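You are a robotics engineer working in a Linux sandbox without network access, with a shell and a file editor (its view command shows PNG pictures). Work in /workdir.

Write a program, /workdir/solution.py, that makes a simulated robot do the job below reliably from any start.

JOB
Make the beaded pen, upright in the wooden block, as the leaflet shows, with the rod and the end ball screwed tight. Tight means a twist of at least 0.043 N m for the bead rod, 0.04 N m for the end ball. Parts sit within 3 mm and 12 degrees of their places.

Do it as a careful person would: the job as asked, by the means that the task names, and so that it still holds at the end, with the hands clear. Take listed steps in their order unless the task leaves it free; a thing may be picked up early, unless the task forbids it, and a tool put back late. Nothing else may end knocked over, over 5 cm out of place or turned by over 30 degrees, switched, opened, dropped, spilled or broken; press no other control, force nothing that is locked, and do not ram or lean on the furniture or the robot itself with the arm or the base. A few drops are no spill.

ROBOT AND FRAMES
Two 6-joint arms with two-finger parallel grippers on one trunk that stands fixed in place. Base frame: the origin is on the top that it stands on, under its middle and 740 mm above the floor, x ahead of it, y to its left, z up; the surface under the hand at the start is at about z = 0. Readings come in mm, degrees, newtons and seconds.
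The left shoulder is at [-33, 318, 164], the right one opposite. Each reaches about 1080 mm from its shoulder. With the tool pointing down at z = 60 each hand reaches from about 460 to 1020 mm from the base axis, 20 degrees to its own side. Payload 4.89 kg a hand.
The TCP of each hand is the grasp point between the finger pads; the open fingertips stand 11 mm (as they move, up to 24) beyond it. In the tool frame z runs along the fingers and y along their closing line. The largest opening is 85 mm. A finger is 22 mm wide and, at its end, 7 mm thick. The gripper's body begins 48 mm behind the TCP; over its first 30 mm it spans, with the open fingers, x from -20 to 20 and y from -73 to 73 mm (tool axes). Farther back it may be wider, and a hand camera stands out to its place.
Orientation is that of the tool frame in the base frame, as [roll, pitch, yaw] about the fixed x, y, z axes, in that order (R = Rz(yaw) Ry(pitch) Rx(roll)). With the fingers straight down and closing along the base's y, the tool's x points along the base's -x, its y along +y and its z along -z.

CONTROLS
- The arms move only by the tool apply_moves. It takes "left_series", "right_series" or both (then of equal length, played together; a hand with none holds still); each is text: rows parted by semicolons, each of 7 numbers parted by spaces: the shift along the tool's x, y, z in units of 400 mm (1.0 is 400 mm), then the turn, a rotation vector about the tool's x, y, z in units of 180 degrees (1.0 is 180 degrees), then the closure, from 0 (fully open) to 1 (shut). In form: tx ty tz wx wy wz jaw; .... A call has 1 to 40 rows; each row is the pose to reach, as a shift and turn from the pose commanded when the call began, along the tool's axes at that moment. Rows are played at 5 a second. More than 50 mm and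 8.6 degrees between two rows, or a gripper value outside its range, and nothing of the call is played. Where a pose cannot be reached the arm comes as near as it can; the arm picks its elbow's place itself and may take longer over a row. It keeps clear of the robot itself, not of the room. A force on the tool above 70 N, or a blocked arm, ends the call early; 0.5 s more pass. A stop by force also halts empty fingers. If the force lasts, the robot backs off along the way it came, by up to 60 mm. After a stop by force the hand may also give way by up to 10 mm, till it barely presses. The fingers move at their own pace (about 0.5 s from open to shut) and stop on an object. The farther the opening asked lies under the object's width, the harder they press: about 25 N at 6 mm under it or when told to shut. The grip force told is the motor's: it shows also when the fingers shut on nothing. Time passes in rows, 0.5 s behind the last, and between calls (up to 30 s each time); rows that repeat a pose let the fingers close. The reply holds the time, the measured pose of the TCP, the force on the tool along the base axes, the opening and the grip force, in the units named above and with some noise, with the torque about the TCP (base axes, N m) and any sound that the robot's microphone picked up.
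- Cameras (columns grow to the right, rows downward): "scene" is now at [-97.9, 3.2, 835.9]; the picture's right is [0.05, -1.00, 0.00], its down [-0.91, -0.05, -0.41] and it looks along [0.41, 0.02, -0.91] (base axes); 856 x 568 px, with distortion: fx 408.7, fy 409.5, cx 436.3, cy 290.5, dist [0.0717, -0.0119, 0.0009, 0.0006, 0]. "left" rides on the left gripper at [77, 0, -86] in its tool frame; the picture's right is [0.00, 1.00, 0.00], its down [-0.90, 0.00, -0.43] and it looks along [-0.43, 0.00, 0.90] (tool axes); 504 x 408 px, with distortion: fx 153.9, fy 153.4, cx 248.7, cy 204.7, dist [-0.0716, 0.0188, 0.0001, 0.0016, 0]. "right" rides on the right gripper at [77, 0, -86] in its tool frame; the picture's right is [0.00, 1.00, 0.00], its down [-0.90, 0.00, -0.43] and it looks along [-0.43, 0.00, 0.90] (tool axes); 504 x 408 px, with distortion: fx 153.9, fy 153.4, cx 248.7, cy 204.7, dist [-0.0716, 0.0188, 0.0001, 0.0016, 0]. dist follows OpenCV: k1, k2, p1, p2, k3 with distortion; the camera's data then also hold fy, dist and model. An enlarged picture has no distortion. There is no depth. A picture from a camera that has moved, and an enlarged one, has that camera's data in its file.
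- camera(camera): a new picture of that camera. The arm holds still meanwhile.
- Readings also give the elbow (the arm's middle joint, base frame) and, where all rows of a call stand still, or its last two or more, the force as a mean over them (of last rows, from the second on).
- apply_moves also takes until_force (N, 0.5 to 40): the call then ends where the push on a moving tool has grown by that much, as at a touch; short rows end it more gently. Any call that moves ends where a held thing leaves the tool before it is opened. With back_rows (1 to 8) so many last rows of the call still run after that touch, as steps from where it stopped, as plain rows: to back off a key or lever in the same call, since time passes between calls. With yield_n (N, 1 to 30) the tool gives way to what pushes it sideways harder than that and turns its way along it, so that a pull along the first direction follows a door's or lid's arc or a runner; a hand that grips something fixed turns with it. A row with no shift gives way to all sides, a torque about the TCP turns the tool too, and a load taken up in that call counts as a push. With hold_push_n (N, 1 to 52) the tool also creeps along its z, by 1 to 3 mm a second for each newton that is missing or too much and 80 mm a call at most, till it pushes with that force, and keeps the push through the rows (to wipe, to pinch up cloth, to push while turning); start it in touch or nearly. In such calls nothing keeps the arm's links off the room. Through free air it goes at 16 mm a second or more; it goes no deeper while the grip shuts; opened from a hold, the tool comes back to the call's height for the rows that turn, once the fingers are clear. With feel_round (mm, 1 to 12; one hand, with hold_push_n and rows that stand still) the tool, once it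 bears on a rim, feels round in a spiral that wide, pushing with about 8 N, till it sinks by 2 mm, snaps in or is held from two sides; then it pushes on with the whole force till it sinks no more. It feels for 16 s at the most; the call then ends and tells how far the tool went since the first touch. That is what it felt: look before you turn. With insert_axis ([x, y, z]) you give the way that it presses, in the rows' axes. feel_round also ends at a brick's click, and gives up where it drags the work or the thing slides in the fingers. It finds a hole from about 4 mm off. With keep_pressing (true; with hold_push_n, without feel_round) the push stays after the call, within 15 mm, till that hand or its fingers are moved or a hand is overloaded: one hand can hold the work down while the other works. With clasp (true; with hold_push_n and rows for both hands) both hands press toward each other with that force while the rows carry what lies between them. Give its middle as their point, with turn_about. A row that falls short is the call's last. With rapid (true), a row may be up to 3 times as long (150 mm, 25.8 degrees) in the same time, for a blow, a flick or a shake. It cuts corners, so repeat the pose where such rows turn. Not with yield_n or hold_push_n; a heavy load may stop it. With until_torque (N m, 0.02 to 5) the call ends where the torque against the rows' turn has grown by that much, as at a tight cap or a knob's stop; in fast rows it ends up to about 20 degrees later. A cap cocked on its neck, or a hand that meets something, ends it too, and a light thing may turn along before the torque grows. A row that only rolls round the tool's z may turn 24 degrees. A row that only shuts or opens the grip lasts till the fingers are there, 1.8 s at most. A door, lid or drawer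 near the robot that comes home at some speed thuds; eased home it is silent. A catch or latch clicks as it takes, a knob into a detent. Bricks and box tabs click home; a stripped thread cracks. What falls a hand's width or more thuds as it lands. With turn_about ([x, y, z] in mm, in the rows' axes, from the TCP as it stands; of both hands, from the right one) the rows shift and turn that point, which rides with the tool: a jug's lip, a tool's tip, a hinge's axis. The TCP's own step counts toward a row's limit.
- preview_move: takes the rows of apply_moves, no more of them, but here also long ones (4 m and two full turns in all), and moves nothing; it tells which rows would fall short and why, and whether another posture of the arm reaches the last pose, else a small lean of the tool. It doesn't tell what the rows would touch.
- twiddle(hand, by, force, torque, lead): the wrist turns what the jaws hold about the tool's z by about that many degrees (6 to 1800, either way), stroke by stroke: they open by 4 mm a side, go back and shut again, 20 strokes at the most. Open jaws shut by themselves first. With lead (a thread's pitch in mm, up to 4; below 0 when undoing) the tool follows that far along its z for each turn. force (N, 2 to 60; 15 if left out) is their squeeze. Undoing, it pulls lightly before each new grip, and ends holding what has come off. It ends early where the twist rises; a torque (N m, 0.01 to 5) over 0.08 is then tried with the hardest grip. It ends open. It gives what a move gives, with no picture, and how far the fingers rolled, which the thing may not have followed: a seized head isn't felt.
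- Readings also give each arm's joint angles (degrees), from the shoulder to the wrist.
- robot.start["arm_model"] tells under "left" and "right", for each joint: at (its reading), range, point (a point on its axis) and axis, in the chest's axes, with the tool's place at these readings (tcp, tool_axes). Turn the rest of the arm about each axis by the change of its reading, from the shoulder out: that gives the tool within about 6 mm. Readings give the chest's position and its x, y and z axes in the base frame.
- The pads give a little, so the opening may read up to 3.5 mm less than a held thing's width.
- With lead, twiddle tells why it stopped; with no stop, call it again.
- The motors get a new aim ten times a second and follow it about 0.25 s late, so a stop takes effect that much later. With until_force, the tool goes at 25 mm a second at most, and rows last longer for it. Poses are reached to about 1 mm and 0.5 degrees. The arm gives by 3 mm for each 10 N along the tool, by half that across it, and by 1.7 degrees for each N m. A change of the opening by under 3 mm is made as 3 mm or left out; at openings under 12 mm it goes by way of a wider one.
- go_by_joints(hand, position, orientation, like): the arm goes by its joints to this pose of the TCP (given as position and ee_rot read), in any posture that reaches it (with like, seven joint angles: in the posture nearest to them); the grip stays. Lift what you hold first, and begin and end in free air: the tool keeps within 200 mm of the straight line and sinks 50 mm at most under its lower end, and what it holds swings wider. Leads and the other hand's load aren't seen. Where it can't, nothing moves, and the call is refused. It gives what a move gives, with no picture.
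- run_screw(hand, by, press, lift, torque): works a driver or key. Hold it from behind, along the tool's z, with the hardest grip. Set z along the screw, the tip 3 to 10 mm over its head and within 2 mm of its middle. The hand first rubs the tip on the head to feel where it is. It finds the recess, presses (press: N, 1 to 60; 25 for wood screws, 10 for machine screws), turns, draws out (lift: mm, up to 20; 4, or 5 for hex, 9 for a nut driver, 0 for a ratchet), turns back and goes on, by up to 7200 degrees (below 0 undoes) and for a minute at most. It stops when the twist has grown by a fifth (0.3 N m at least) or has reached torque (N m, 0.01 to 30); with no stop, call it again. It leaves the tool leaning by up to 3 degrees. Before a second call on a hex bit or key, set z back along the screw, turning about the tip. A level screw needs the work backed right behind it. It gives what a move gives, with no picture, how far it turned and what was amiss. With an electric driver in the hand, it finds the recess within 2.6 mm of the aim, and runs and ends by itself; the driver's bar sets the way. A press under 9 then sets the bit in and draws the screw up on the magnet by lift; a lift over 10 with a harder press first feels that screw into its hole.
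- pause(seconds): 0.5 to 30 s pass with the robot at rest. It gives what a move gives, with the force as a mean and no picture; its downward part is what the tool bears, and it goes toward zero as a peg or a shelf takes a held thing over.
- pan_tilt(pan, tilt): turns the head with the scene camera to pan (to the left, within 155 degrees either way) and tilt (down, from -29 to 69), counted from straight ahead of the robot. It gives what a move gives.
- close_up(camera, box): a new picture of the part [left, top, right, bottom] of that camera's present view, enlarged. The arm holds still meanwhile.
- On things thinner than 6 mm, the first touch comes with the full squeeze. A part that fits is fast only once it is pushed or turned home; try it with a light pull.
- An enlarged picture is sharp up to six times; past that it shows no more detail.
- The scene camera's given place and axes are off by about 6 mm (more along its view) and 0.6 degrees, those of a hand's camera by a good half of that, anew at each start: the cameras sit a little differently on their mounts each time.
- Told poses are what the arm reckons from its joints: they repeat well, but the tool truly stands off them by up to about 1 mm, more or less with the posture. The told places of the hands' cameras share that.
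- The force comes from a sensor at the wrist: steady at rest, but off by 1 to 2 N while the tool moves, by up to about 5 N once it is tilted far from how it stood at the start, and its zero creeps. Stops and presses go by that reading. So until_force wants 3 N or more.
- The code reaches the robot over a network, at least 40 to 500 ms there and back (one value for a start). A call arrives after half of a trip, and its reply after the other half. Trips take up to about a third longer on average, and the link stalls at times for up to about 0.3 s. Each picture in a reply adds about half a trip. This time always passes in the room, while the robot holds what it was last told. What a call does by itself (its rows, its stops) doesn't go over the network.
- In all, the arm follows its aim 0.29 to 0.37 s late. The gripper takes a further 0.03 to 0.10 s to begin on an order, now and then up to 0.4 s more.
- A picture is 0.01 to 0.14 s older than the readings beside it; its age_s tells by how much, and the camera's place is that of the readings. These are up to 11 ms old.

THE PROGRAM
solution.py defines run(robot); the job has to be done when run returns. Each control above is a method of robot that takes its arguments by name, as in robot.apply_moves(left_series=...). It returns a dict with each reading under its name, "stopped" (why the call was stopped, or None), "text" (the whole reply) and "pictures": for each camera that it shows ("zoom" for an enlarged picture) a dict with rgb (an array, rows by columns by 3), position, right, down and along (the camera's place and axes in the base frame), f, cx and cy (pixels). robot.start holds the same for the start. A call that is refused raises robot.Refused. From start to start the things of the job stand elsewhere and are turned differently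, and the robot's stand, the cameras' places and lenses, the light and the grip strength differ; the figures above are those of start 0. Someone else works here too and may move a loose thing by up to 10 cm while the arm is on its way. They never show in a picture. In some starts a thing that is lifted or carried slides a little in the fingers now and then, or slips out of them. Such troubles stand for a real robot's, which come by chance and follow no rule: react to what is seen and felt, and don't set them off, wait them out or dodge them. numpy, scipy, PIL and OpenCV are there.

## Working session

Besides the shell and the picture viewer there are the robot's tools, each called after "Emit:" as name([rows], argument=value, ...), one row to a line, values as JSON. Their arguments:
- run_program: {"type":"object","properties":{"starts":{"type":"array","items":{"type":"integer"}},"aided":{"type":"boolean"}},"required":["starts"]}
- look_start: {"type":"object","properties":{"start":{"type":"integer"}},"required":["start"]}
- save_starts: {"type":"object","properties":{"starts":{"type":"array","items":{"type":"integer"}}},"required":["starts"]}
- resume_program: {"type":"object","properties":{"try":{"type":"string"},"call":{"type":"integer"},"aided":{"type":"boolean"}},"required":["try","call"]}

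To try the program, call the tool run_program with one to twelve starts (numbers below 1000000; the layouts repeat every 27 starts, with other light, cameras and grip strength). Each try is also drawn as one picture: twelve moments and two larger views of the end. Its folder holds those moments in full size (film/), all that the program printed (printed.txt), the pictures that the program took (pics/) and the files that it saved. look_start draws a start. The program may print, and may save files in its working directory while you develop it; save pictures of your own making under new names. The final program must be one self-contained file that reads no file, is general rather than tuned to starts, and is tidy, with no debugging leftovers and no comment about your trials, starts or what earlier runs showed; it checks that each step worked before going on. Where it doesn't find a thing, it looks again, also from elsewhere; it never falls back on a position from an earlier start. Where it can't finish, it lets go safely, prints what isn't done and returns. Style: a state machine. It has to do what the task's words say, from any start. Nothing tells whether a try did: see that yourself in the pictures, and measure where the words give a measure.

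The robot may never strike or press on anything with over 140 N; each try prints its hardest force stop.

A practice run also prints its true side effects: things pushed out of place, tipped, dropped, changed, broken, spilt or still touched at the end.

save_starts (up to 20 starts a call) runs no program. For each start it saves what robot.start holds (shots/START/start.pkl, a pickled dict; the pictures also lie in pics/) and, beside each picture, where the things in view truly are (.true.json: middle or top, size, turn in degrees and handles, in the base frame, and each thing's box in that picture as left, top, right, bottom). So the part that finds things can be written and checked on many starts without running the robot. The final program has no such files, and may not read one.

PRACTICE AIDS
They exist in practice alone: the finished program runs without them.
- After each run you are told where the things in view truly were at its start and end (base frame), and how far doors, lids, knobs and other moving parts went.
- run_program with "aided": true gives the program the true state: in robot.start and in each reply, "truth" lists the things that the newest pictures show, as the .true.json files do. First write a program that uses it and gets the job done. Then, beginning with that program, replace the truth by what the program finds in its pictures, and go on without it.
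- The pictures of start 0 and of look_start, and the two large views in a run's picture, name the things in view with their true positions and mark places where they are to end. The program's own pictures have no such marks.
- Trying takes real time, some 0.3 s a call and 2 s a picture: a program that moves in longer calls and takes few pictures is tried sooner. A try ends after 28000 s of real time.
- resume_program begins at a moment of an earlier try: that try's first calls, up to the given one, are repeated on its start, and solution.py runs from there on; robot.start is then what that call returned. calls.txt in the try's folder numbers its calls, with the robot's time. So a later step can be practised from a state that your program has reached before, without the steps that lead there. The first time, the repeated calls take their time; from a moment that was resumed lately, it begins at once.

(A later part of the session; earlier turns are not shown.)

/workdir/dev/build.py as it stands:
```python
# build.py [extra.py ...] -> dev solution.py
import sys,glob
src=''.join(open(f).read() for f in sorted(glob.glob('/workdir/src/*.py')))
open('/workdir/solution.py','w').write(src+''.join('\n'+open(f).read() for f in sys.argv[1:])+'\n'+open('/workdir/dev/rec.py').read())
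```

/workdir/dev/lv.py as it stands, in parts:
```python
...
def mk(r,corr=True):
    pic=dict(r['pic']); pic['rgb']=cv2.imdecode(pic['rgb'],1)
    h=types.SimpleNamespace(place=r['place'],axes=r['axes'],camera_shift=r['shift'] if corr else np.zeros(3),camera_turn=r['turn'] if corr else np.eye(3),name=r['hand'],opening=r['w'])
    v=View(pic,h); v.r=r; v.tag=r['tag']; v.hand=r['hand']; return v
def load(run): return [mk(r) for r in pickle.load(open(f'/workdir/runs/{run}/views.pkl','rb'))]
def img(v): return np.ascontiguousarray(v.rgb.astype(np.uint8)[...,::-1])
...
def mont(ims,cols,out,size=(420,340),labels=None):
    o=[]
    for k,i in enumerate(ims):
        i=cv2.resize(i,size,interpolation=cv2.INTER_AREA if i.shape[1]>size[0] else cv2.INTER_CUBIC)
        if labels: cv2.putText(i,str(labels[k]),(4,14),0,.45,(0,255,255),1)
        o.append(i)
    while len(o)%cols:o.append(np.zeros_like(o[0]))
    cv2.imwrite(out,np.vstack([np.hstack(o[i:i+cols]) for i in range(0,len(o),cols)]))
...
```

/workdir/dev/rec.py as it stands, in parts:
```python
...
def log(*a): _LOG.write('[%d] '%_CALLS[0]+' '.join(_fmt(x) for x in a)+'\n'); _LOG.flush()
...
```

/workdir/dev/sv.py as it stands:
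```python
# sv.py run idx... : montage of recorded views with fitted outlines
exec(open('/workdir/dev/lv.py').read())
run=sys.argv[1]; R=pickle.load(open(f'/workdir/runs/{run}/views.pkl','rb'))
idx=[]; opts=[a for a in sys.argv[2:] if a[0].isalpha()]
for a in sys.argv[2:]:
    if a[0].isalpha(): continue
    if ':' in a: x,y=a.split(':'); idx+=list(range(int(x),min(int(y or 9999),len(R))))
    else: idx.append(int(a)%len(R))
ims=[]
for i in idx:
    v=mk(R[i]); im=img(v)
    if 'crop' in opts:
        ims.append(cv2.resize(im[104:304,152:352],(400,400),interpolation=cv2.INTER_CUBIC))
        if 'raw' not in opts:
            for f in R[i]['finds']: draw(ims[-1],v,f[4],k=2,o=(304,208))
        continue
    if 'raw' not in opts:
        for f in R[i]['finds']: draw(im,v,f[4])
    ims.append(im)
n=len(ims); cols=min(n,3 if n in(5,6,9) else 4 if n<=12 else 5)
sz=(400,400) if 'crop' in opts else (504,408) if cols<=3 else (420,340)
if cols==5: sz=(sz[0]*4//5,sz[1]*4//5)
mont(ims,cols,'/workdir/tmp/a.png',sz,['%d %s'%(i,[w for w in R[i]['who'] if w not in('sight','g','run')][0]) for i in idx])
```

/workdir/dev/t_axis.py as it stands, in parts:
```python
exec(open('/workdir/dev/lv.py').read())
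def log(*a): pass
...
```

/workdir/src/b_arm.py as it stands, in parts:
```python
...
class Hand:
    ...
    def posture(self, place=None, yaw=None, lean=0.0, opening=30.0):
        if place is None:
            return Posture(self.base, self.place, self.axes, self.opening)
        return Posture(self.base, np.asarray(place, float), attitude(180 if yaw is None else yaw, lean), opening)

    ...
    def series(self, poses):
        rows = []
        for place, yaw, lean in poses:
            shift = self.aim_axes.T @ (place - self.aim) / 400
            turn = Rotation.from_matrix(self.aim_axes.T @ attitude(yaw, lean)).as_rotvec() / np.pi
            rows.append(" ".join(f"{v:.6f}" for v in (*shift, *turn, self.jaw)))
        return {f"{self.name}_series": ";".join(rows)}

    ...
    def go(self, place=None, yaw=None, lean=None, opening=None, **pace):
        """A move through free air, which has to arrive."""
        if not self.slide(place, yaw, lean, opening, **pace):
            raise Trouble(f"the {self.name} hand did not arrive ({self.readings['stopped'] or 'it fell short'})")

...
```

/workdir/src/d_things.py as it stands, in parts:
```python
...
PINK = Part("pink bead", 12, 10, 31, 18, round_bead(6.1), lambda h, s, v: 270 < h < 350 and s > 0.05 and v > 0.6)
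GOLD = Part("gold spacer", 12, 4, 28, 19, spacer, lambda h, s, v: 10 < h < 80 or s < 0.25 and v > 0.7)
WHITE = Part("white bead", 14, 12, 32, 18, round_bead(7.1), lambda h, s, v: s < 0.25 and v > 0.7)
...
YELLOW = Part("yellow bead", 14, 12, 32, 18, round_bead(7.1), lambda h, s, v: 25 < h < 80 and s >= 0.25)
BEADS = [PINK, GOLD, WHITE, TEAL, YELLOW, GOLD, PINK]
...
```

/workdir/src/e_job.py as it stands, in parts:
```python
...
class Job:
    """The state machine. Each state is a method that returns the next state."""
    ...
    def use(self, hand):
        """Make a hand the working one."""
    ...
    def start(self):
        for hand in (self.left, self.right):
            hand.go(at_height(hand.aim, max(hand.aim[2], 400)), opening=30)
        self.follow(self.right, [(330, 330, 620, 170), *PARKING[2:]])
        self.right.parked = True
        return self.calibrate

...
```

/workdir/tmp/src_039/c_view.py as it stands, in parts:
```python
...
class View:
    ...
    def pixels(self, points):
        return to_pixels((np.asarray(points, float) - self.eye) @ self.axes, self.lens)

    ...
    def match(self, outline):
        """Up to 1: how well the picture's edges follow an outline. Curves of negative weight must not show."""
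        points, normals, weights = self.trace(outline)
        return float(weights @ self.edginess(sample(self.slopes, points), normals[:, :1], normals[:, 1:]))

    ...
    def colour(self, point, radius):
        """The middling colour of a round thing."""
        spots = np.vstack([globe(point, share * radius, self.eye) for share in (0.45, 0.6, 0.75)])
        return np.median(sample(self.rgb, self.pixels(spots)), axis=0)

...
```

```bash
cd /workdir; cat > dev/lg.sh <<'E'
# lg.sh RUN FROM TO [extra grep -v pattern]: compact log between call numbers
awk -v a=$2 -v b=$3 '{n=substr($1,2)+0} n>=a&&n<=b' /workdir/runs/$1/log.txt | grep -v "tint\|board \|layout\|   felt\|\] grip \|\] sight\|stock\|search .* \[\]$${4:+\|$4}" | sed "s/np.float64//g;s/array//g;s/apply_moves stopped in//;s/the force on the tool changed by as much as was asked; the/touch/;s/\.0\([],]\)/\1/g;s/  */ /g" | cut -c1-200
E
sed -i 's/\\\[\\\]\$\${4/\\[\\]\\$${4/' dev/lg.sh; cat dev/lg.sh | tail -1 | cut -c90-220; sh dev/lg.sh 041_start7 105 215 | head -60
```

```text
int\|board \|layout\|   felt\|\] grip \|\] sight\|stock\|search .* \[\]\$${4:+\|$4}" | sed "s/np.float64//g;s/array//g;s/apply_move
[105] STOP row 4 (right hand): the held thing left the tool; the commanded pose is now the [372.1, 227.9, 147.2] [-0.5, 0.5, 0]
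[105] TROUBLE it slipped out of the right hand
[105] == recover 190.1
[106] LOST cartridge 0 [('brass in', [371, 225, 57], -74, 2)]
[110] [('brass in', [371, 225, 57], -74, 2)]
[110] == locate 197.2
[112] == pick 201.5
[115] pick cartridge [369.5 224.46 96. ] [0.23 1.11 0. ] 0.531 #33
[117] pick cartridge [369.31 224.62 96. ] [-0.19 0.16 0. ] 0.621 #34
[119] gripped 4.0 36.5 [-0.4 0. 0.8]
[120] == seat_cartridge 219.5
[125] line [0.63 0.15 9.2 ] [0.31 0. 9.2 ] 0 0.289 #35
[125] line [ 4.94 0.35 19.19] [0.31 0. 9.2 ] 10 0.15 #35
[125] TROUBLE it has slid too far in the fingers
[125] == recover 224.9
[128] [('brass in', [291, 153, 332], -136, 2)]
[128] == put_back 230.1
[130] put back [-0.03 0.39 0.81] [('brass in', [371, 226, 57], -82, 2)]
[131] == locate 244.7
[134] == pick 249.0
[137] pick cartridge [369.95 224.25 96. ] [0.67 0.9 0. ] 0.502 #38
[139] pick cartridge [369.69 224.42 96. ] [-0.25 0.17 0. ] 0.643 #39
[141] gripped 4.0 36.1 [-1.4 0.5 -0.3]
[142] == seat_cartridge 267.0
[147] line [0.74 0.1 9. ] [-0.24 0. 9. ] 0 0.253 #40
[147] line [ 3.92 0.35 19. ] [-0.24 0. 9. ] 10 0.182 #40
[147] TROUBLE it has slid too far in the fingers
[147] == recover 272.3
[150] [('brass in', [292, 153, 331], -135, 3)]
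[150] == put_back 277.6
[152] STOP row 34 (right hand): touch [370.1, 224.4, 105.6] [-1.1, 0.3, 0.9]
[153] put back [0.4 0.12 0.6 ] [('brass in', [372, 226, 57], -82, 2)]
[154] == locate 293.4
[157] == pick 297.9
[160] pick cartridge [370.11 224.85 96. ] [ 0.83 -1.5 0. ] 0.53 #43
[162] pick cartridge [369.95 224.98 96. ] [-0.16 0.12 0. ] 0.627 #44
[164] gripped 4.0 36.3 [-1.2 -0.1 0.3]
[165] == seat_cartridge 316.3
[170] line [0.21 0.21 8.8 ] [0.22 0. 8.8 ] 0 0.268 #45
[170] line [ 5.51 0.32 18.8 ] [0.22 0. 8.8 ] 10 0.177 #45
[170] TROUBLE it has slid too far in the fingers
[170] == recover 321.8
[173] [('brass in', [291, 152, 332], -135, 2)]
[173] == put_back 327.1
[175] put back [0.56 0.16 0.41] [('brass in', [372, 226, 58], -82, 2)]
[176] == locate 342.3
[179] == pick 346.8
[182] pick cartridge [370.21 225.01 96. ] [ 0.94 -1.35 0. ] 0.514 #48
[184] pick cartridge [369.81 225.01 96. ] [-0.4 0.01 0. ] 0.623 #49
[186] gripped 4.0 35.8 [-0.9 0.8 -0.2]
[187] == seat_cartridge 364.4
[192] line [ 0.27 -0.07 9.6 ] [ 0.32 -0. 9.6 ] 0 0.268 #50
[192] line [ 4.98 0.08 19.6 ] [ 0.32 -0. 9.6 ] 10 0.166 #50
[192] TROUBLE it has slid too far in the fingers
[192] == recover 369.8
[195] [('brass in', [292, 152, 331], -134, 2)]
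[195] == put_back 375.1
[197] STOP row 29 (right hand): touch [370.5, 225.3, 128.9] [-0.4, 0, -0.8]
[198] put back [-0.55 0.06 0.14] [('brass in', [371, 226, 57], -81, 2)]
[199] == locate 392.1
```

```bash
cd /workdir && for d in runs/04[01]_*; do awk '/== seat_barrel/{s="B"} /== seat_cartridge/{s="C"} /== set_rod/{s="R"} /== thread_bead/{s="b"} /== set_ball/{s="L"} /   line/{ if(s!="b"&&s!="L") printf "%s%s:%.2f ", s, $(NF-2),$(NF-1)} END{print ""}' $d/log.txt; done | cut -c1-260; for s in 4 7 11 17; do echo "## $s"; grep -n "TROUBLE\|forced drop" runs/041_start$s/log.txt | cut -d: -f2 | cut -c1-60 | tr '\n' ';' | sed 's/TROUBLE//g'; echo; done | cut -c1-1200
```

```text
B0:0.33 B0:0.47 C0:0.50 C0:0.39 C0:0.12 C10:0.72 C0:0.43 C0:0.59 C0:0.59 C0:0.74 C0:0.72 R0:0.23 R10:0.57 R0:0.60 
B0:0.39 B0:0.55 C0:0.38 C0:0.66 C0:0.62 C0:0.41 R0:0.20 R10:0.33 R0:0.63 R0:0.59 
B0:0.27 B10:0.54 B0:0.61 C0:0.39 C0:0.62 C0:0.67 C0:0.70 R0:0.42 R0:0.52 
B0:0.33 B10:0.57 B0:0.60 C0:0.20 C10:0.48 C0:0.71 C0:0.56 C0:0.78 R0:0.27 R10:0.62 R0:0.53 
B0:0.38 B0:0.55 C0:0.60 C0:0.42 C0:0.09 C10:0.66 C0:0.50 R0:0.20 R10:0.16 R0:0.53 R0:0.54 
B0:0.55 B0:0.60 C0:0.68 C0:0.73 C0:0.69 C0:0.65 R0:0.16 R10:0.16 R0:0.60 R0:0.58 
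B0:0.60 B0:0.62 C0:0.51 C0:0.75 C0:0.72 C0:0.79 R0:0.17 R10:0.50 R0:0.52 
B0:0.47 B0:0.49 C0:0.29 C10:0.15 C0:0.25 C10:0.18 C0:0.27 C10:0.18 C0:0.27 C10:0.17 C0:0.33 C10:0.17 C0:0.35 C0:0.74 C0:0.41 C0:0.57 R0:0.19 R10:0.57 R0:0.59 
## 4
[59]  the fingers shut to 8.8 mm on the barrel;[279] NOTE forced drop pink bead;[283]  dropped;[636]  it has come loose and cannot be found;[756] NOTE forced drop end ball;[760]  dropped;[770]  it is not where it should be;[849]  the right hand finds no room at [281.  18. 172;[902]  it does not go on;[992]  the right hand finds no room at [281.  18. 172;[1045]  it does not go on;[1135]  the right hand finds no room at [281.  18. 17;[1188]  it does not go on;
## 7
[59]  the fingers shut to 8.8 mm on the barrel;[105]  it slipped out of the right hand;[125]  it has slid too far in the fingers;[147]  it has slid too far in the fingers;[170]  it has slid too far in the fingers;[192]  it has slid too far in the fingers;[210]  it slipped out of the right hand;[230]  it has slid too far in the fingers;[498] NOTE forced drop teal bead;[502]  dropped;[723]  it has come loose and cannot be found;[890] NOTE forced drop yellow bead;[894]  dropped;[1040] NOTE forced drop gold spacer;[1044]  dropped;[1147] NOTE forced drop pink bead;[1151]  dropped;[1258] NOTE forced drop end ball;[1262]  dropped;[1272]  it is not where it should be;[1341]  the right hand finds no room at [264.  52. 17;[1394]  it does not go on;[1484]  the right hand finds no room at [264.  52. 17;[1537]  it does not go on;[1627]  the right hand finds no room at [264.  52. 17;[1680]  it does not go on;
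## 11
[132]  it has slid too far in the fingers;[289] NOTE forced drop pink bead;[293]  dropped;[448] NOTE forced drop gold spacer;[452]  dropped;[833]  the right hand did not arrive (stopped in row ;[1363]  it has come loose and cannot be found;[1893]  it has come loose and cannot be found;[2417]  it has come loose and cannot be found;[2934]  it has come loose and cannot be found;[3435]  it has come loose and cannot be found;[3957]  it has come loose and cannot be found;
## 17
[59]  the fingers shut to 9.1 mm on the barrel;[144]  it has slid too far in the fingers;[328] NOTE forced drop gold spacer;[332]  dropped;[383] NOTE forced drop white bead;[387]  dropped;[571] NOTE forced drop teal bead;[575]  dropped;[733] NOTE forced drop yellow bead;[737]  dropped;[1106] NOTE forced drop end ball;[1110]  dropped;[1119]  it is not where it should be;[1140]  the right hand did not arrive (stopped in row;[1162]  the right hand did not arrive (stopped in row;[1267]  the fingers shut to 0.0 mm on the end ball;[1276]  it is not where it should be;[1307]  the right hand did not arrive (stopped in row;[1329]  the right hand did not arrive (stopped in row;
```

```bash
cd /workdir && echo "#4"; sh dev/lg.sh 041_start4 279 700 "STOP\|gauge\|  line\|sink\|pinpoint\|gripped\|check\|pick \|==" | cut -c1-170 | awk 'NR<4 || /^\[(4[6-9]|5|6|7)/' | head -40; echo "#7"; sh dev/lg.sh 041_start7 498 800 "STOP\|gauge\|  line\|sink\|pinpoint\|gripped\|check\|pick \|==" | cut -c1-170| head -30
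```

```text
#4
[279] NOTE forced drop pink bead
[281] MOVED pink bead [ 381. -192. 31.] [ 406. -106. 24.] 37.0 124
[281] SOUND heard: thud
[478] search right [ 378. -141. 18.] 0 #120 [(([ 407., -106., 18.]), (0.71))]
[487] examine [ 405.6 -106.59 23.7 ] 0.667 [#121, #122, #123] [('pink bea', [406, -106, 24], 37, 124), ('pink bea', [281, 18, 100], -133, 0)]
[487] like {'yellow bead': (0.0), 'white bead': (0.0), 'gold spacer': (0.0), 'teal bead': (0.0), 'pink bead': (2.0)}
[487] hole 60.0 -19.4
[493] floor [-0.21 0.16 0. ] 120.0 5.5
[502] SLID pink bead [ -5.78 0.4 19.3 124. ] [-6.84 -0.19 18.21 79. ] at [ 357.2 -107.1 234.7]
[505] set down [ 0.18 -0.24 0.35] 45 [('pink bea', [351, -114, 25], 156, 79), ('pink bea', [281, 18, 100], -133, 0)]
[509] MOVED pink bead [ 406. -106. 24.] [ 351. -116. 24.] 141.0 97
[511] search right [ 351. -115. 18.] 0 #124 [(([ 351., -116., 18.]), (0.67))]
[520] examine [ 350.37 -116.79 23.74] 0.673 [#125, #126, #127] [('pink bea', [351, -116, 24], 141, 97), ('pink bea', [281, 18, 100], -133, 0)]
[520] like {'yellow bead': (0.0), 'white bead': (0.0), 'gold spacer': (0.5), 'teal bead': (0.0), 'pink bead': (2.02)}
[520] hole 75.0 62.1
[525] floor [-0.45 0.33 0.1 ] 75.0 5.5
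[535] SLID pink bead [-4.99 -0.32 18.11 96. ] [ -5.53 0.37 18.32 135. ] at [ 356.2 -107.2 234.7]
[536] SLID pink bead [ -5.53 0.37 18.32 135. ] [ -4.97 0.22 18.81 141. ] at [ 356.4 -106.8 234.8]
[539] set down [0.14 0.3 0.25] 45 [('pink bea', [351, -114, 26], -69, 141), ('pink bea', [281, 18, 100], -133, 0)]
[636] TROUBLE it has come loose and cannot be found
[645] [('pink bea', [348, -121, 24], -14, 70), ('pink bea', [281, 18, 100], -133, 0)]
[672] search right [ 378. -141. 18.] 0 #164 [(([ 348., -121., 18.]), (0.68))]
[681] examine [ 347.23 -121.21 23.84] 0.652 [#165, #166, #167] [('pink bea', [348, -121, 24], -14, 70), ('pink bea', [281, 18, 100], -133, 0)]
[681] like {'yellow bead': (0.0), 'white bead': (0.0), 'gold spacer': (0.0), 'teal bead': (0.0), 'pink bead': (1.96)}
[681] hole 80.0 55.8
[686] floor [-0.01 -0.25 0. ] 80.0 5.5
#7
[498] NOTE forced drop teal bead
[500] MOVED big teal bead [ 322. -142. 34.] [ 443. -180. 9.] 156.0 70
[500] SOUND heard: thud
[502] TROUBLE dropped
[503] LOST teal bead 0 [('big teal', [444, -178, 8], 156, 83)]
[507] [('big teal', [444, -178, 8], 156, 83)]
[538] search right [ 431. -141. 18.] 0 #128 [(([ 442., -177., 18.]), (0.55))]
[547] examine [ 443.55 -177.84 7.78] 0.557 [#129, #130, #131] [('big teal', [444, -178, 8], 156, 83)]
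[547] like {'white bead': (0.0), 'gold spacer': (0.0), 'teal bead': (1.66), 'pink bead': (0.0), 'yellow bead': (0.0)}
[556] examine [ 443.09 -177.72 8.36] 0.437 [#132, #133, #134] [('big teal', [444, -178, 8], 156, 83)]
[556] like {'white bead': (0.0), 'gold spacer': (0.0), 'teal bead': (1.34), 'pink bead': (0.0), 'yellow bead': (0.0)}
[563] search right [ 431. -251. 18.] 0 #136 [(([ 439., -181., 18.]), (0.57)), (([ 441., -180., 18.]), (0.53))]
[572] examine [ 442.69 -178.12 9.97] 0.529 [#137, #138, #139] [('big teal', [444, -178, 8], 156, 83)]
[572] like {'white bead': (0.0), 'gold spacer': (0.0), 'teal bead': (1.59), 'pink bead': (0.0), 'yellow bead': (0.0)}
[581] examine [ 443.19 -177.74 8.44] 0.438 [#140, #141, #142] [('big teal', [444, -178, 8], 156, 83)]
[581] like {'white bead': (0.0), 'gold spacer': (0.0), 'teal bead': (1.3), 'pink bead': (0.0), 'yellow bead': (0.0)}
[591] examine [ 443.14 -177.67 7.88] 0.54 [#143, #144, #145] [('big teal', [444, -178, 8], 156, 83)]
[591] like {'white bead': (0.0), 'gold spacer': (0.0), 'teal bead': (1.65), 'pink bead': (0.0), 'yellow bead': (0.0)}
[600] examine [ 443.06 -177.67 8.29] 0.443 [#146, #147, #148] [('big teal', [444, -178, 8], 156, 83)]
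[600] like {'white bead': (0.0), 'gold spacer': (0.0), 'teal bead': (1.32), 'pink bead': (0.0), 'yellow bead': (0.0)}
[633] search right [ 541. -141. 18.] 0 #154 [(([ 559., -102., 18.]), (0.45))]
[644] examine [558.77 -96.79 9.49] 0.189 [#155, #156, #157] [('big teal', [444, -178, 8], 156, 83)]
[644] like {'white bead': (0.14), 'gold spacer': (0.07), 'teal bead': (0.44), 'pink bead': (0.0), 'yellow bead': (0.0)}
[654] search right [ 541. -251. 18.] 0 #159 [(([ 561., -175., 18.]), (0.39))]
[665] examine [ 554.32 -172.76 24.52] 0.214 [#160, #161, #162] [('big teal', [444, -178, 8], 156, 83)]
[665] like {'white bead': (0.31), 'gold spacer': (0.6), 'teal bead': (0.35), 'pink bead': (0.0), 'yellow bead': (0.0)}
[675] search right [541. -31. 18.] 0 #164 [(([585., -28., 18.]), (0.58))]
[686] examine [584.71 -33.11 18.16] 0.218 [#165, #166, #167] [('big teal', [444, -178, 8], 156, 83)]
[686] like {'white bead': (0.18), 'gold spacer': (0.09), 'teal bead': (0.42), 'pink bead': (0.0), 'yellow bead': (0.0)}
[723] TROUBLE it has come loose and cannot be found
```

```bash
cd /workdir && echo "#11"; sh dev/lg.sh 041_start11 448 900 "gauge\|  line\|sink\|pinpoint\|gripped\|check\|pick \|==" | sed "s/('gold spa', \[23., -8., 108\], [-0-9]*, 0)//" | cut -c1-150 | head -50
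```

```text
#11
[448] NOTE forced drop gold spacer
[450] MOVED gold spacer [ 265. -193. 28.] [ 424. -251. 6.] -178.0 90
[450] SOUND heard: thud
[452] TROUBLE dropped
[453] LOST gold spacer 0 [('gold spa', [424, -251, 6], -178, 90), ]
[457] [('gold spa', [424, -251, 6], -178, 90), ]
[479] search right [ 321. -246. 18.] 0 #118 [(([ 266., -243., 18.]), (0.47)), (([ 267., -191., 18.]), (0.42)), (([ 321., -244., 18.]), (0.46)), (([ 32
[488] examine [ 320.42 -244.67 21.94] 0.216 [#119, #120, #121] [('gold spa', [424, -251, 6], -178, 90), ]
[488] like {'pink bead': (0.0), 'white bead': (0.0), 'teal bead': (0.0), 'yellow bead': (0.0), 'gold spacer': (0.44)}
[498] examine [ 319.87 -297.42 21.82] 0.23 [#122, #123, #124] [('gold spa', [424, -251, 6], -178, 90), ]
[498] like {'pink bead': (0.18), 'white bead': (0.12), 'teal bead': (0.0), 'yellow bead': (0.0), 'gold spacer': (0.43)}
[509] examine [ 320.71 -192.05 20.65] 0.215 [#125, #126, #127] [('gold spa', [424, -251, 6], -178, 90), ]
[509] like {'pink bead': (0.0), 'white bead': (0.18), 'teal bead': (0.0), 'yellow bead': (0.0), 'gold spacer': (0.65)}
[519] examine [ 265.55 -244.8 22.13] 0.23 [#128, #129, #130] [('gold spa', [424, -251, 6], -178, 90), ]
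[519] like {'pink bead': (0.0), 'white bead': (0.0), 'teal bead': (0.0), 'yellow bead': (0.0), 'gold spacer': (0.68)}
[529] examine [ 375.98 -193.64 22.38] 0.24 [#131, #132, #133] [('gold spa', [424, -251, 6], -178, 90), ]
[529] like {'pink bead': (0.0), 'white bead': (0.0), 'teal bead': (0.0), 'yellow bead': (0.0), 'gold spacer': (0.71)}
[539] examine [ 266.47 -192.28 21.83] 0.228 [#134, #135, #136] [('gold spa', [424, -251, 6], -178, 90), ]
[539] like {'pink bead': (0.27), 'white bead': (0.17), 'teal bead': (0.0), 'yellow bead': (0.0), 'gold spacer': (0.68)}
[543] search right [ 321. -356. 18.] 0 #137 [(([ 320., -295., 18.]), (0.45)), (([ 375., -297., 18.]), (0.42)), (([ 270., -287., 18.]), (0.35)), (([ 40
[552] examine [ 319.35 -297.67 22.09] 0.235 [#138, #139, #140] [('gold spa', [424, -251, 6], -178, 90), ]
[552] like {'pink bead': (0.22), 'white bead': (0.0), 'teal bead': (0.0), 'yellow bead': (0.0), 'gold spacer': (0.7)}
[562] examine [ 374.63 -297.33 21.92] 0.245 [#141, #142, #143] [('gold spa', [424, -251, 6], -178, 90), ]
[562] like {'pink bead': (0.0), 'white bead': (0.0), 'teal bead': (0.0), 'yellow bead': (0.0), 'gold spacer': (0.51)}
[566] search right [ 431. -246. 18.] 0 #144 [(([ 422., -249., 18.]), (0.58)), (([ 377., -193., 18.]), (0.43)), (([ 375., -297., 18.]), (0.41)), (([ 41
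[575] examine [ 424.21 -249.05 5.55] 0.545 [#145, #146, #147] [('gold spa', [424, -251, 6], -178, 90), ]
[575] like {'pink bead': (0.0), 'white bead': (0.98), 'teal bead': (0.0), 'yellow bead': (0.51), 'gold spacer': (1.64)}
[584] examine [ 424.56 -249.9 1.02] 0.335 [#148, #149, #150] [('gold spa', [424, -251, 6], -178, 90), ]
[584] like {'pink bead': (0.0), 'white bead': (0.28), 'teal bead': (0.0), 'yellow bead': (0.32), 'gold spacer': (1.01)}
[594] examine [ 374.77 -297.75 21.91] 0.237 [#151, #152, #153] [('gold spa', [424, -251, 6], -178, 90), ]
[594] like {'pink bead': (0.0), 'white bead': (0.0), 'teal bead': (0.0), 'yellow bead': (0.0), 'gold spacer': (0.49)}
[604] examine [ 375.59 -193.58 22.6 ] 0.242 [#154, #155, #156] [('gold spa', [424, -251, 6], -178, 90), ]
[604] like {'pink bead': (0.0), 'white bead': (0.0), 'teal bead': (0.0), 'yellow bead': (0.0), 'gold spacer': (0.72)}
[608] search right [ 321. -136. 18.] 0 #157 [(([ 267., -192., 18.]), (0.42)), (([ 323., -192., 18.]), (0.43)), (([ 377., -192., 18.]), (0.48)), (([241
[617] examine [ 320.43 -192.19 21.36] 0.229 [#158, #159, #160] [('gold spa', [424, -251, 6], -178, 90), ]
[617] like {'pink bead': (0.22), 'white bead': (0.14), 'teal bead': (0.0), 'yellow bead': (0.0), 'gold spacer': (0.7)}
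[627] examine [ 265.91 -191.73 21.96] 0.218 [#161, #162, #163] [('gold spa', [424, -251, 6], -178, 90), ]
[627] like {'pink bead': (0.22), 'white bead': (0.0), 'teal bead': (0.0), 'yellow bead': (0.0), 'gold spacer': (0.66)}
[637] examine [ 376.23 -193.58 21.71] 0.239 [#164, #165, #166] [('gold spa', [424, -251, 6], -178, 90), ]
[637] like {'pink bead': (0.0), 'white bead': (0.0), 'teal bead': (0.0), 'yellow bead': (0.0), 'gold spacer': (0.73)}
[641] search right [ 431. -356. 18.] 0 #167 [(([ 375., -297., 18.]), (0.42)), (([ 405., -321., 18.]), (0.29))]
[650] examine [ 375.09 -297.59 22.11] 0.243 [#168, #169, #170] [('gold spa', [424, -251, 6], -178, 90), ]
[650] like {'pink bead': (0.0), 'white bead': (0.0), 'teal bead': (0.0), 'yellow bead': (0.0), 'gold spacer': (0.73)}
[654] search right [ 211. -136. 18.] 0 #171 [(([ 267., -191., 18.]), (0.44)), (([263., -57., 18.]), (0.33)), (([ 200., -132., 18.]), (0.27)), (([ 233.
[663] examine [ 265.94 -191.43 21.52] 0.218 [#172, #173, #174] [('gold spa', [424, -251, 6], -178, 90), ]
[663] like {'pink bead': (0.27), 'white bead': (0.29), 'teal bead': (0.0), 'yellow bead': (0.0), 'gold spacer': (0.65)}
[667] search right [ 431. -136. 18.] 0 #175 [(([ 362., -146., 18.]), (0.53)), (([ 377., -194., 18.]), (0.42)), (([484., -87., 18.]), (0.3)), (([ 408.,
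[676] examine [ 361.85 -145.33 5.94] 0.413 [#176, #177, #178] [('gold spa', [424, -251, 6], -178, 90), ]
[676] like {'pink bead': (1.65), 'white bead': (0.0), 'teal bead': (0.0), 'yellow bead': (0.0), 'gold spacer': (0.0)}
[686] examine [ 376.28 -193.79 21.53] 0.232 [#179, #180, #181] [('gold spa', [424, -251, 6], -178, 90), ]
```

```bash
cd /workdir && awk '{n=substr($1,2)+0} n>=770&&n<=905' runs/041_start4/log.txt | grep -v "tint\|board \|layout\|   felt\|like" | cut -c1-170 | sed "s/np.float64//g;s/array//g"; python3 - <<'E'
import pickle
R=pickle.load(open('/workdir/runs/041_start4/views.pkl','rb'))
print([(i,r['who'][:2]) for i,r in enumerate(R) if 127<i<131])
E
python3 dev/sv.py 041_start4 124 128 164
```

```text
[770] pick end ball [300.13 222.81  31.8 ] [-1.69 -0.37  0.  ] 0.286 #181
[770] TROUBLE it is not where it should be
[770] == recover 1302.0
[773] [('end ball', [358.0, 189.0, 24.0], 34.0, 123)]
[773] == locate 1306.2
[773] == search 1306.2
[775] grip 238.2 0 30.0
[777] search right [301.82 223.17  18.  ] 0 #183 [(([360., 188.,  18.]), (0.83)), (([314., 294.,  18.]), (0.65)), (([303., 227.,  18.])
[778] grip 298.2 0 30.0
[786] examine [302.53 221.76  24.91] 0.238 [#184, #185, #186] [('end ball', [358.0, 189.0, 24.0], 34.0, 123)]
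[787] grip 292.4 0 30.0
[796] examine [357.72 188.28  23.99] 0.698 [#187, #188, #189] [('end ball', [358.0, 189.0, 24.0], 34.0, 123)]
[796] hole 0 0
[796] == pick_loose 1353.9
[797] grip 190.0 0 28.7
[801]   STOP apply_moves stopped in row 13 (right hand): the force on the tool changed by as much as was asked; the [358.0, 188.0, 42.3] [0.6, 0.2, 0.0]
[801] floor [ 0.28 -0.28  0.3 ] 0 0
[803] gripped 11.6 23.3 [ 0.4  0.3 -0.7]
[804] == set_ball 1368.3
[811] hold 240 73.0 [-3, -3, -2, -1, -1, 5, 23, 40, 40, 40, 40, 40, 28, -1000, -1000, -1000]
[816] sight barrel [282.56  20.11  46.  ] [1.92 2.39 0.  ] 0.724 #190
[818] gripped 11.9 22.7 [-5.9  1.8  2.5]
[821] grip 347.4 -0.125 30.0
[827] pinpoint rod's tip [280.06  17.47 171.33] [-0.58 -0.24 -0.67] 0.547 [#191, #192]
[828]    line [-0.02  0.31 19.01] [ 0.29  0.   19.01] 0 0.5 #193
[828] gauge [ 0.29  0.3  18.58] [ 0.29  0.3  18.58] -0.125 [('end ball', [280.0, 18.0, 196.0], 111.0, 122)]
[830] sink 181 False 180.8 [ 0.6  0.2 -0.7]
[832]   STOP apply_moves stopped in row 10 (right hand): the force on the tool changed by as much as was asked; the [280.7, 18.3, 195.9] [0.6, 0.0, 0.3]
[832] sink 170.5 True 177.3 [0.6 0.  0.3]
[833] turned 109.2 176.9 [ 0.3 -0.1  4.3] [('bead rod', [281.0, 18.0, 124.0], -153.0, 0), ('end ball', [281.0, 18.0, 177.0], -48.0, 122)]
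[835] pull 1.5 -0.6
[837] pull 3 0.5
[839] pull 4.5 0.6
[841] pull 6 0.8
[841] == retry 1439.8
[842] NOTE miss 1 [('end ball', [281.0, 18.0, 202.0], -47.0, 122)]
[842] == set_ball 1441.4
[849] TROUBLE the right hand finds no room at [281.  18. 172.]
[849] == recover 1441.4
[866] [('end ball', [290.0, 118.0, 361.0], 23.0, 122)]
[866] == set_ball 1474.9
[871] hold 240 73.0 [-3, -3, -2, -1, -1, 5, 23, 40, 40, 40, 40, 40, 28, -1000, -1000, -1000]
[876] sight barrel [282.37  19.91  46.  ] [1.73 2.2  0.  ] 0.729 #195
[878] gripped 11.9 22.5 [-5.9  2.1  1.9]
[881] grip 347.4 -0.125 30.0
[887] pinpoint rod's tip [279.62  17.68 170.93] [-1.02 -0.04 -1.07] 0.597 [#196, #197]
[888]    line [ 0.17  0.31 18.58] [ 0.29  0.3  18.58] 0 0.528 #198
[888] gauge [ 0.29  0.31 18.41] [ 0.29  0.31 18.41] -0.125 [('end ball', [280.0, 19.0, 195.0], 111.0, 122)]
[890] sink 181 False 181.5 [ 0.  -0.2 -1. ]
[892]   STOP apply_moves stopped in row 10 (right hand): the force on the tool changed by as much as was asked; the [280.2, 18.6, 195.9] [0.5, -0.1, 0.0]
[892] sink 170.5 True 177.5 [ 0.5 -0.1  0. ]
[893] turned 109.2 177.2 [ 0.4 -0.3  3.6] [('bead rod', [280.0, 19.0, 124.0], -156.0, 0), ('end ball', [281.0, 19.0, 177.0], -48.0, 122)]
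[895] pull 1.5 -2.6
[897] pull 3 0.3
[899] pull 4.5 0.2
[901] pull 6 0.3
[901] == retry 1545.9
[902] NOTE miss 0 [('end ball', [280.0, 19.0, 202.0], -48.0, 122)]
[902] TROUBLE it does not go on
[902] == recover 1547.4
[(128, ['scan', 'search']), (129, ['scan', 'search']), (130, ['scan', 'search'])]
```

View /workdir/tmp/a.png

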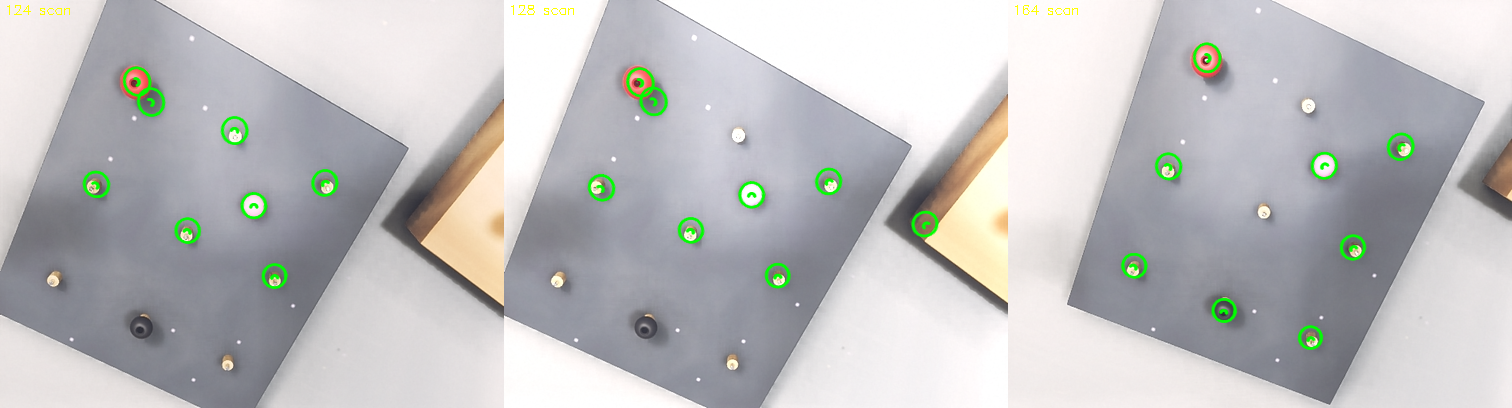

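```bash
cd /workdir && python3 - <<'E'
import glob,re,collections,numpy as np
res=collections.defaultdict(list)
for f in glob.glob('runs/03[0-9]_*/log.txt')+glob.glob('runs/04*/log.txt'):
    L=open(f).read().split('\n')
    for i,l in enumerate(L):
        m=re.match(r'\[\d+\] (stock \(.*?\)|pick|check) (pink bead|white bead|gold spacer|teal bead|yellow bead) ',l)
        if m:
            for k in L[max(0,i-5):i][::-1]:
                t=re.match(r'\[\d+\]    tint '+m[2]+r' (\S+) (\S+) (\S+) (\S+)',k)
                if t:
                    v=list(map(float,t.groups()))
                    if v[0]>0.5: res[m[1].split()[0],m[2]].append(v)
                    break
for k in sorted(res,key=lambda k:k[::-1]):
    a=np.array(res[k]); print(k,len(a),'match',np.percentile(a[:,0],[0,50]).round(2),'h',np.percentile(a[:,1],[0,5,95,100]).round(),'s',np.percentile(a[:,2],[0,5,95,100]).round(2),'v',np.percentile(a[:,3],[0,100]).round(2))
E
cat > dev/x7.py <<'E'
def run(robot):
    job=Job(robot); job.start(); hand=job.use(job.right); p=np.array([280,18,235.])
    n=hand.posture(p).neutral_yaw; hand.go(p,n); hand.go(yaw=n-130)
    for rows in (2,4,8):
        poses=[(p,y,0) for y in np.linspace(n-130,n+110,rows+1)[1:]]
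        print(rows,robot.preview_move(**hand.series(poses))['text'][:230].replace('\n',' '))
        if rows==2:
            t=';'.join('0 0 0 0 0 %.4f 0.5'%(-(y-hand.yaw)/180) for _,y,_ in poses)
            print('unwrapped',robot.preview_move(right_series=t)['text'][:230].replace('\n',' '))
E
python3 dev/build.py dev/x7.py
```

```text
('check', 'gold spacer') 28 match [0.52 0.61] h [ 26.  30. 211. 315.] s [0.   0.02 0.63 0.65] v [0.55 2.1 ]
('pick', 'gold spacer') 94 match [0.54 0.71] h [ 29.  32. 122. 325.] s [0.   0.03 0.66 0.68] v [0.59 1.8 ]
('stock', 'gold spacer') 99 match [0.68 0.76] h [35. 38. 58. 61.] s [0.13 0.15 0.66 0.67] v [0.94 2.  ]
('check', 'pink bead') 28 match [0.58 0.67] h [331. 334. 342. 343.] s [0.41 0.42 0.49 0.49] v [0.68 1.3 ]
('pick', 'pink bead') 93 match [0.64 0.75] h [312. 318. 341. 344.] s [0.1  0.15 0.5  0.52] v [0.67 1.8 ]
('stock', 'pink bead') 255 match [0.54 0.7 ] h [227. 232. 359. 360.] s [0.05 0.1  0.69 0.72] v [0.3 2. ]
('check', 'teal bead') 16 match [0.58 0.65] h [180. 181. 184. 185.] s [0.39 0.4  0.51 0.51] v [0.58 1.  ]
('pick', 'teal bead') 46 match [0.54 0.69] h [179. 180. 185. 186.] s [0.36 0.37 0.56 0.57] v [0.52 1.6 ]
('stock', 'teal bead') 49 match [0.66 0.75] h [181. 181. 185. 185.] s [0.48 0.49 0.57 0.57] v [0.73 1.7 ]
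('check', 'white bead') 16 match [0.57 0.66] h [ 18.  19. 119. 359.] s [0.02 0.02 0.1  0.1 ] v [0.9 1.4]
('pick', 'white bead') 44 match [0.59 0.83] h [  2.  12. 338. 359.] s [0.   0.01 0.11 0.15] v [0.71 1.8 ]
('stock', 'white bead') 47 match [0.78 0.88] h [  3.  14. 355. 360.] s [0.   0.01 0.07 0.19] v [1.2 2.1]
('check', 'yellow bead') 15 match [0.68 0.73] h [38. 39. 49. 50.] s [0.58 0.59 0.7  0.7 ] v [0.82 1.4 ]
('pick', 'yellow bead') 44 match [0.74 0.86] h [36. 37. 56. 61.] s [0.29 0.55 0.72 0.72] v [0.74 1.8 ]
('stock', 'yellow bead') 53 match [0.86 0.88] h [47. 48. 57. 59.] s [0.25 0.54 0.73 0.74] v [1.1 1.7]
```

Emit:
run_program(starts=[4], aided=true)

```text
start 4: the program ran to its end; ended at 26 s after 16 calls; force stops 0; side effects: none; picture: runs/042_start4/film.png
truly, at the start (base frame, mm): wooden pen block middle [281.0, 18.0, 23.0], turned -97.0 degrees; short pen barrel middle [399.0, 283.0, 54.0], turned -97.0 degrees; brass ink cartridge middle [391.0, 214.0, 57.0], turned -97.0 degrees; pink bead middle [380.0, -88.0, 31.0], turned -90.0 degrees; gold spacer middle [436.0, -191.0, 28.0], turned -90.0 degrees; white bead middle [325.0, -140.0, 32.0], turned -90.0 degrees; big teal bead middle [380.0, -140.0, 34.0], turned -90.0 degrees; yellow bead middle [435.0, -87.0, 32.0], turned -90.0 degrees; gold spacer middle [325.0, -88.0, 28.0], turned -90.0 degrees; pink bead middle [381.0, -192.0, 31.0], turned -90.0 degrees; bead rod middle [314.0, 294.0, 66.0], turned -97.0 degrees; end ball middle [306.0, 224.0, 32.0], turned -97.0 degrees; beaded pen leaflet middle [617.0, 88.0, 133.0], turned -91.0 degrees; mica tub middle [665.0, -570.0, 35.0], turned -74.0 degrees; pen parts board middle [355.0, 253.0, 24.0], turned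 -97.0 degrees; black bead middle [435.0, -139.0, 31.0], turned -90.0 degrees
truly, at the end (base frame, mm): wooden pen block middle [281.0, 18.0, 23.0], turned -97.0 degrees; short pen barrel middle [399.0, 283.0, 54.0], turned -97.0 degrees; brass ink cartridge middle [391.0, 214.0, 57.0], turned -97.0 degrees; pink bead middle [380.0, -88.0, 31.0], turned -90.0 degrees; gold spacer middle [436.0, -191.0, 28.0], turned -90.0 degrees; white bead middle [325.0, -140.0, 32.0], turned -90.0 degrees; big teal bead middle [380.0, -140.0, 34.0], turned -90.0 degrees; yellow bead middle [435.0, -87.0, 32.0], turned -90.0 degrees; gold spacer middle [325.0, -88.0, 28.0], turned -90.0 degrees; pink bead middle [381.0, -192.0, 31.0], turned -90.0 degrees; bead rod middle [314.0, 294.0, 66.0], turned -97.0 degrees; end ball middle [306.0, 224.0, 32.0], turned -97.0 degrees; bead board middle [380.0, -140.0, 16.0], turned -90.0 degrees; red bead middle [326.0, -192.0, 32.0], turned -90.0 degrees; black bead middle [435.0, -139.0, 31.0], turned -90.0 degrees; pen parts board middle [355.0, 253.0, 24.0], turned -97.0 degrees
2 right hand would fall short: row 2 (row 2: joint 6 at its end (1 is at the shoulder); short by 1.0 mm and 75.0 degrees; another posture of the arm reaches the last pose)
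unwrapped every row is in reach
4 right hand would fall short: row 3, 4 (row 3: joint 6 at its end (1 is at the shoulder); short by 1.0 mm and 135.0 degrees; another posture of the arm reaches the last pose)
8 right hand would fall short: row 6, 7, 8 (row 6: joint 6 at its end (1 is at the shoulder); short by 1.0 mm and 135.0 degrees; another posture of the arm reaches the last pose)
```

```bash
cd /workdir && cat > dev/t_col.py <<'E'
exec(open('/workdir/dev/lv.py').read())
import re
rows=[]
for f in sorted(glob.glob('runs/03[0-9]_*/log.txt')+glob.glob('runs/04*/log.txt')):
    L=open(f).read().split('\n'); R=None
    for i,l in enumerate(L):
        m=re.match(r'\[\d+\] stock \(.*?\) (pink bead|white bead|gold spacer|teal bead|yellow bead) (\S+) \[(.*?)\] #(\d+)',l)
        if m and float(m[2])>0.5:
            R=R or pickle.load(open(f.replace('log.txt','views.pkl'),'rb'))
            part=[b for b in BEADS if b.name==m[1]][0]; v=mk(R[int(m[4])]); p=np.array(m[3].split(),float)
            rows.append((f.split('/')[1],part,v,p))
pickle.dump([(a,b.name,v.r,p) for a,b,v,p in [(a,b,v,p) for a,b,v,p in rows]],open('tmp/col.pkl','wb')) if 0 else None
def hsv(v,p,part): h,s,val=colorsys.rgb_to_hsv(*(v.colour(p,part.width/2)/v.r['white'])); return 360*h,s,val
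def crop(v,p):
    u,w=v.pixels(p).astype(int); return img(v)[max(w-30,0):w+30,max(u-30,0):u+30]
ims=[];lab=[]
for part,key in ((YELLOW,1),(WHITE,-1),(PINK,1),(GOLD,1)):
    c=sorted([r for r in rows if r[1] is part],key=lambda r:key*hsv(r[2],r[3],part)[1])
    seen=set()
    for r in c:
        if r[0] in seen: continue
        seen.add(r[0]); ims.append(crop(r[2],r[3])); lab.append('%s %d %.2f %.1f'%(r[0][:3]+'_'+r[0][9:],*hsv(r[2],r[3],part)))
        if len(seen)==6: break
mont(ims,6,'/workdir/tmp/a.png',(200,200),lab)
E
python3 dev/t_col.py
```

```text
(no output)
```

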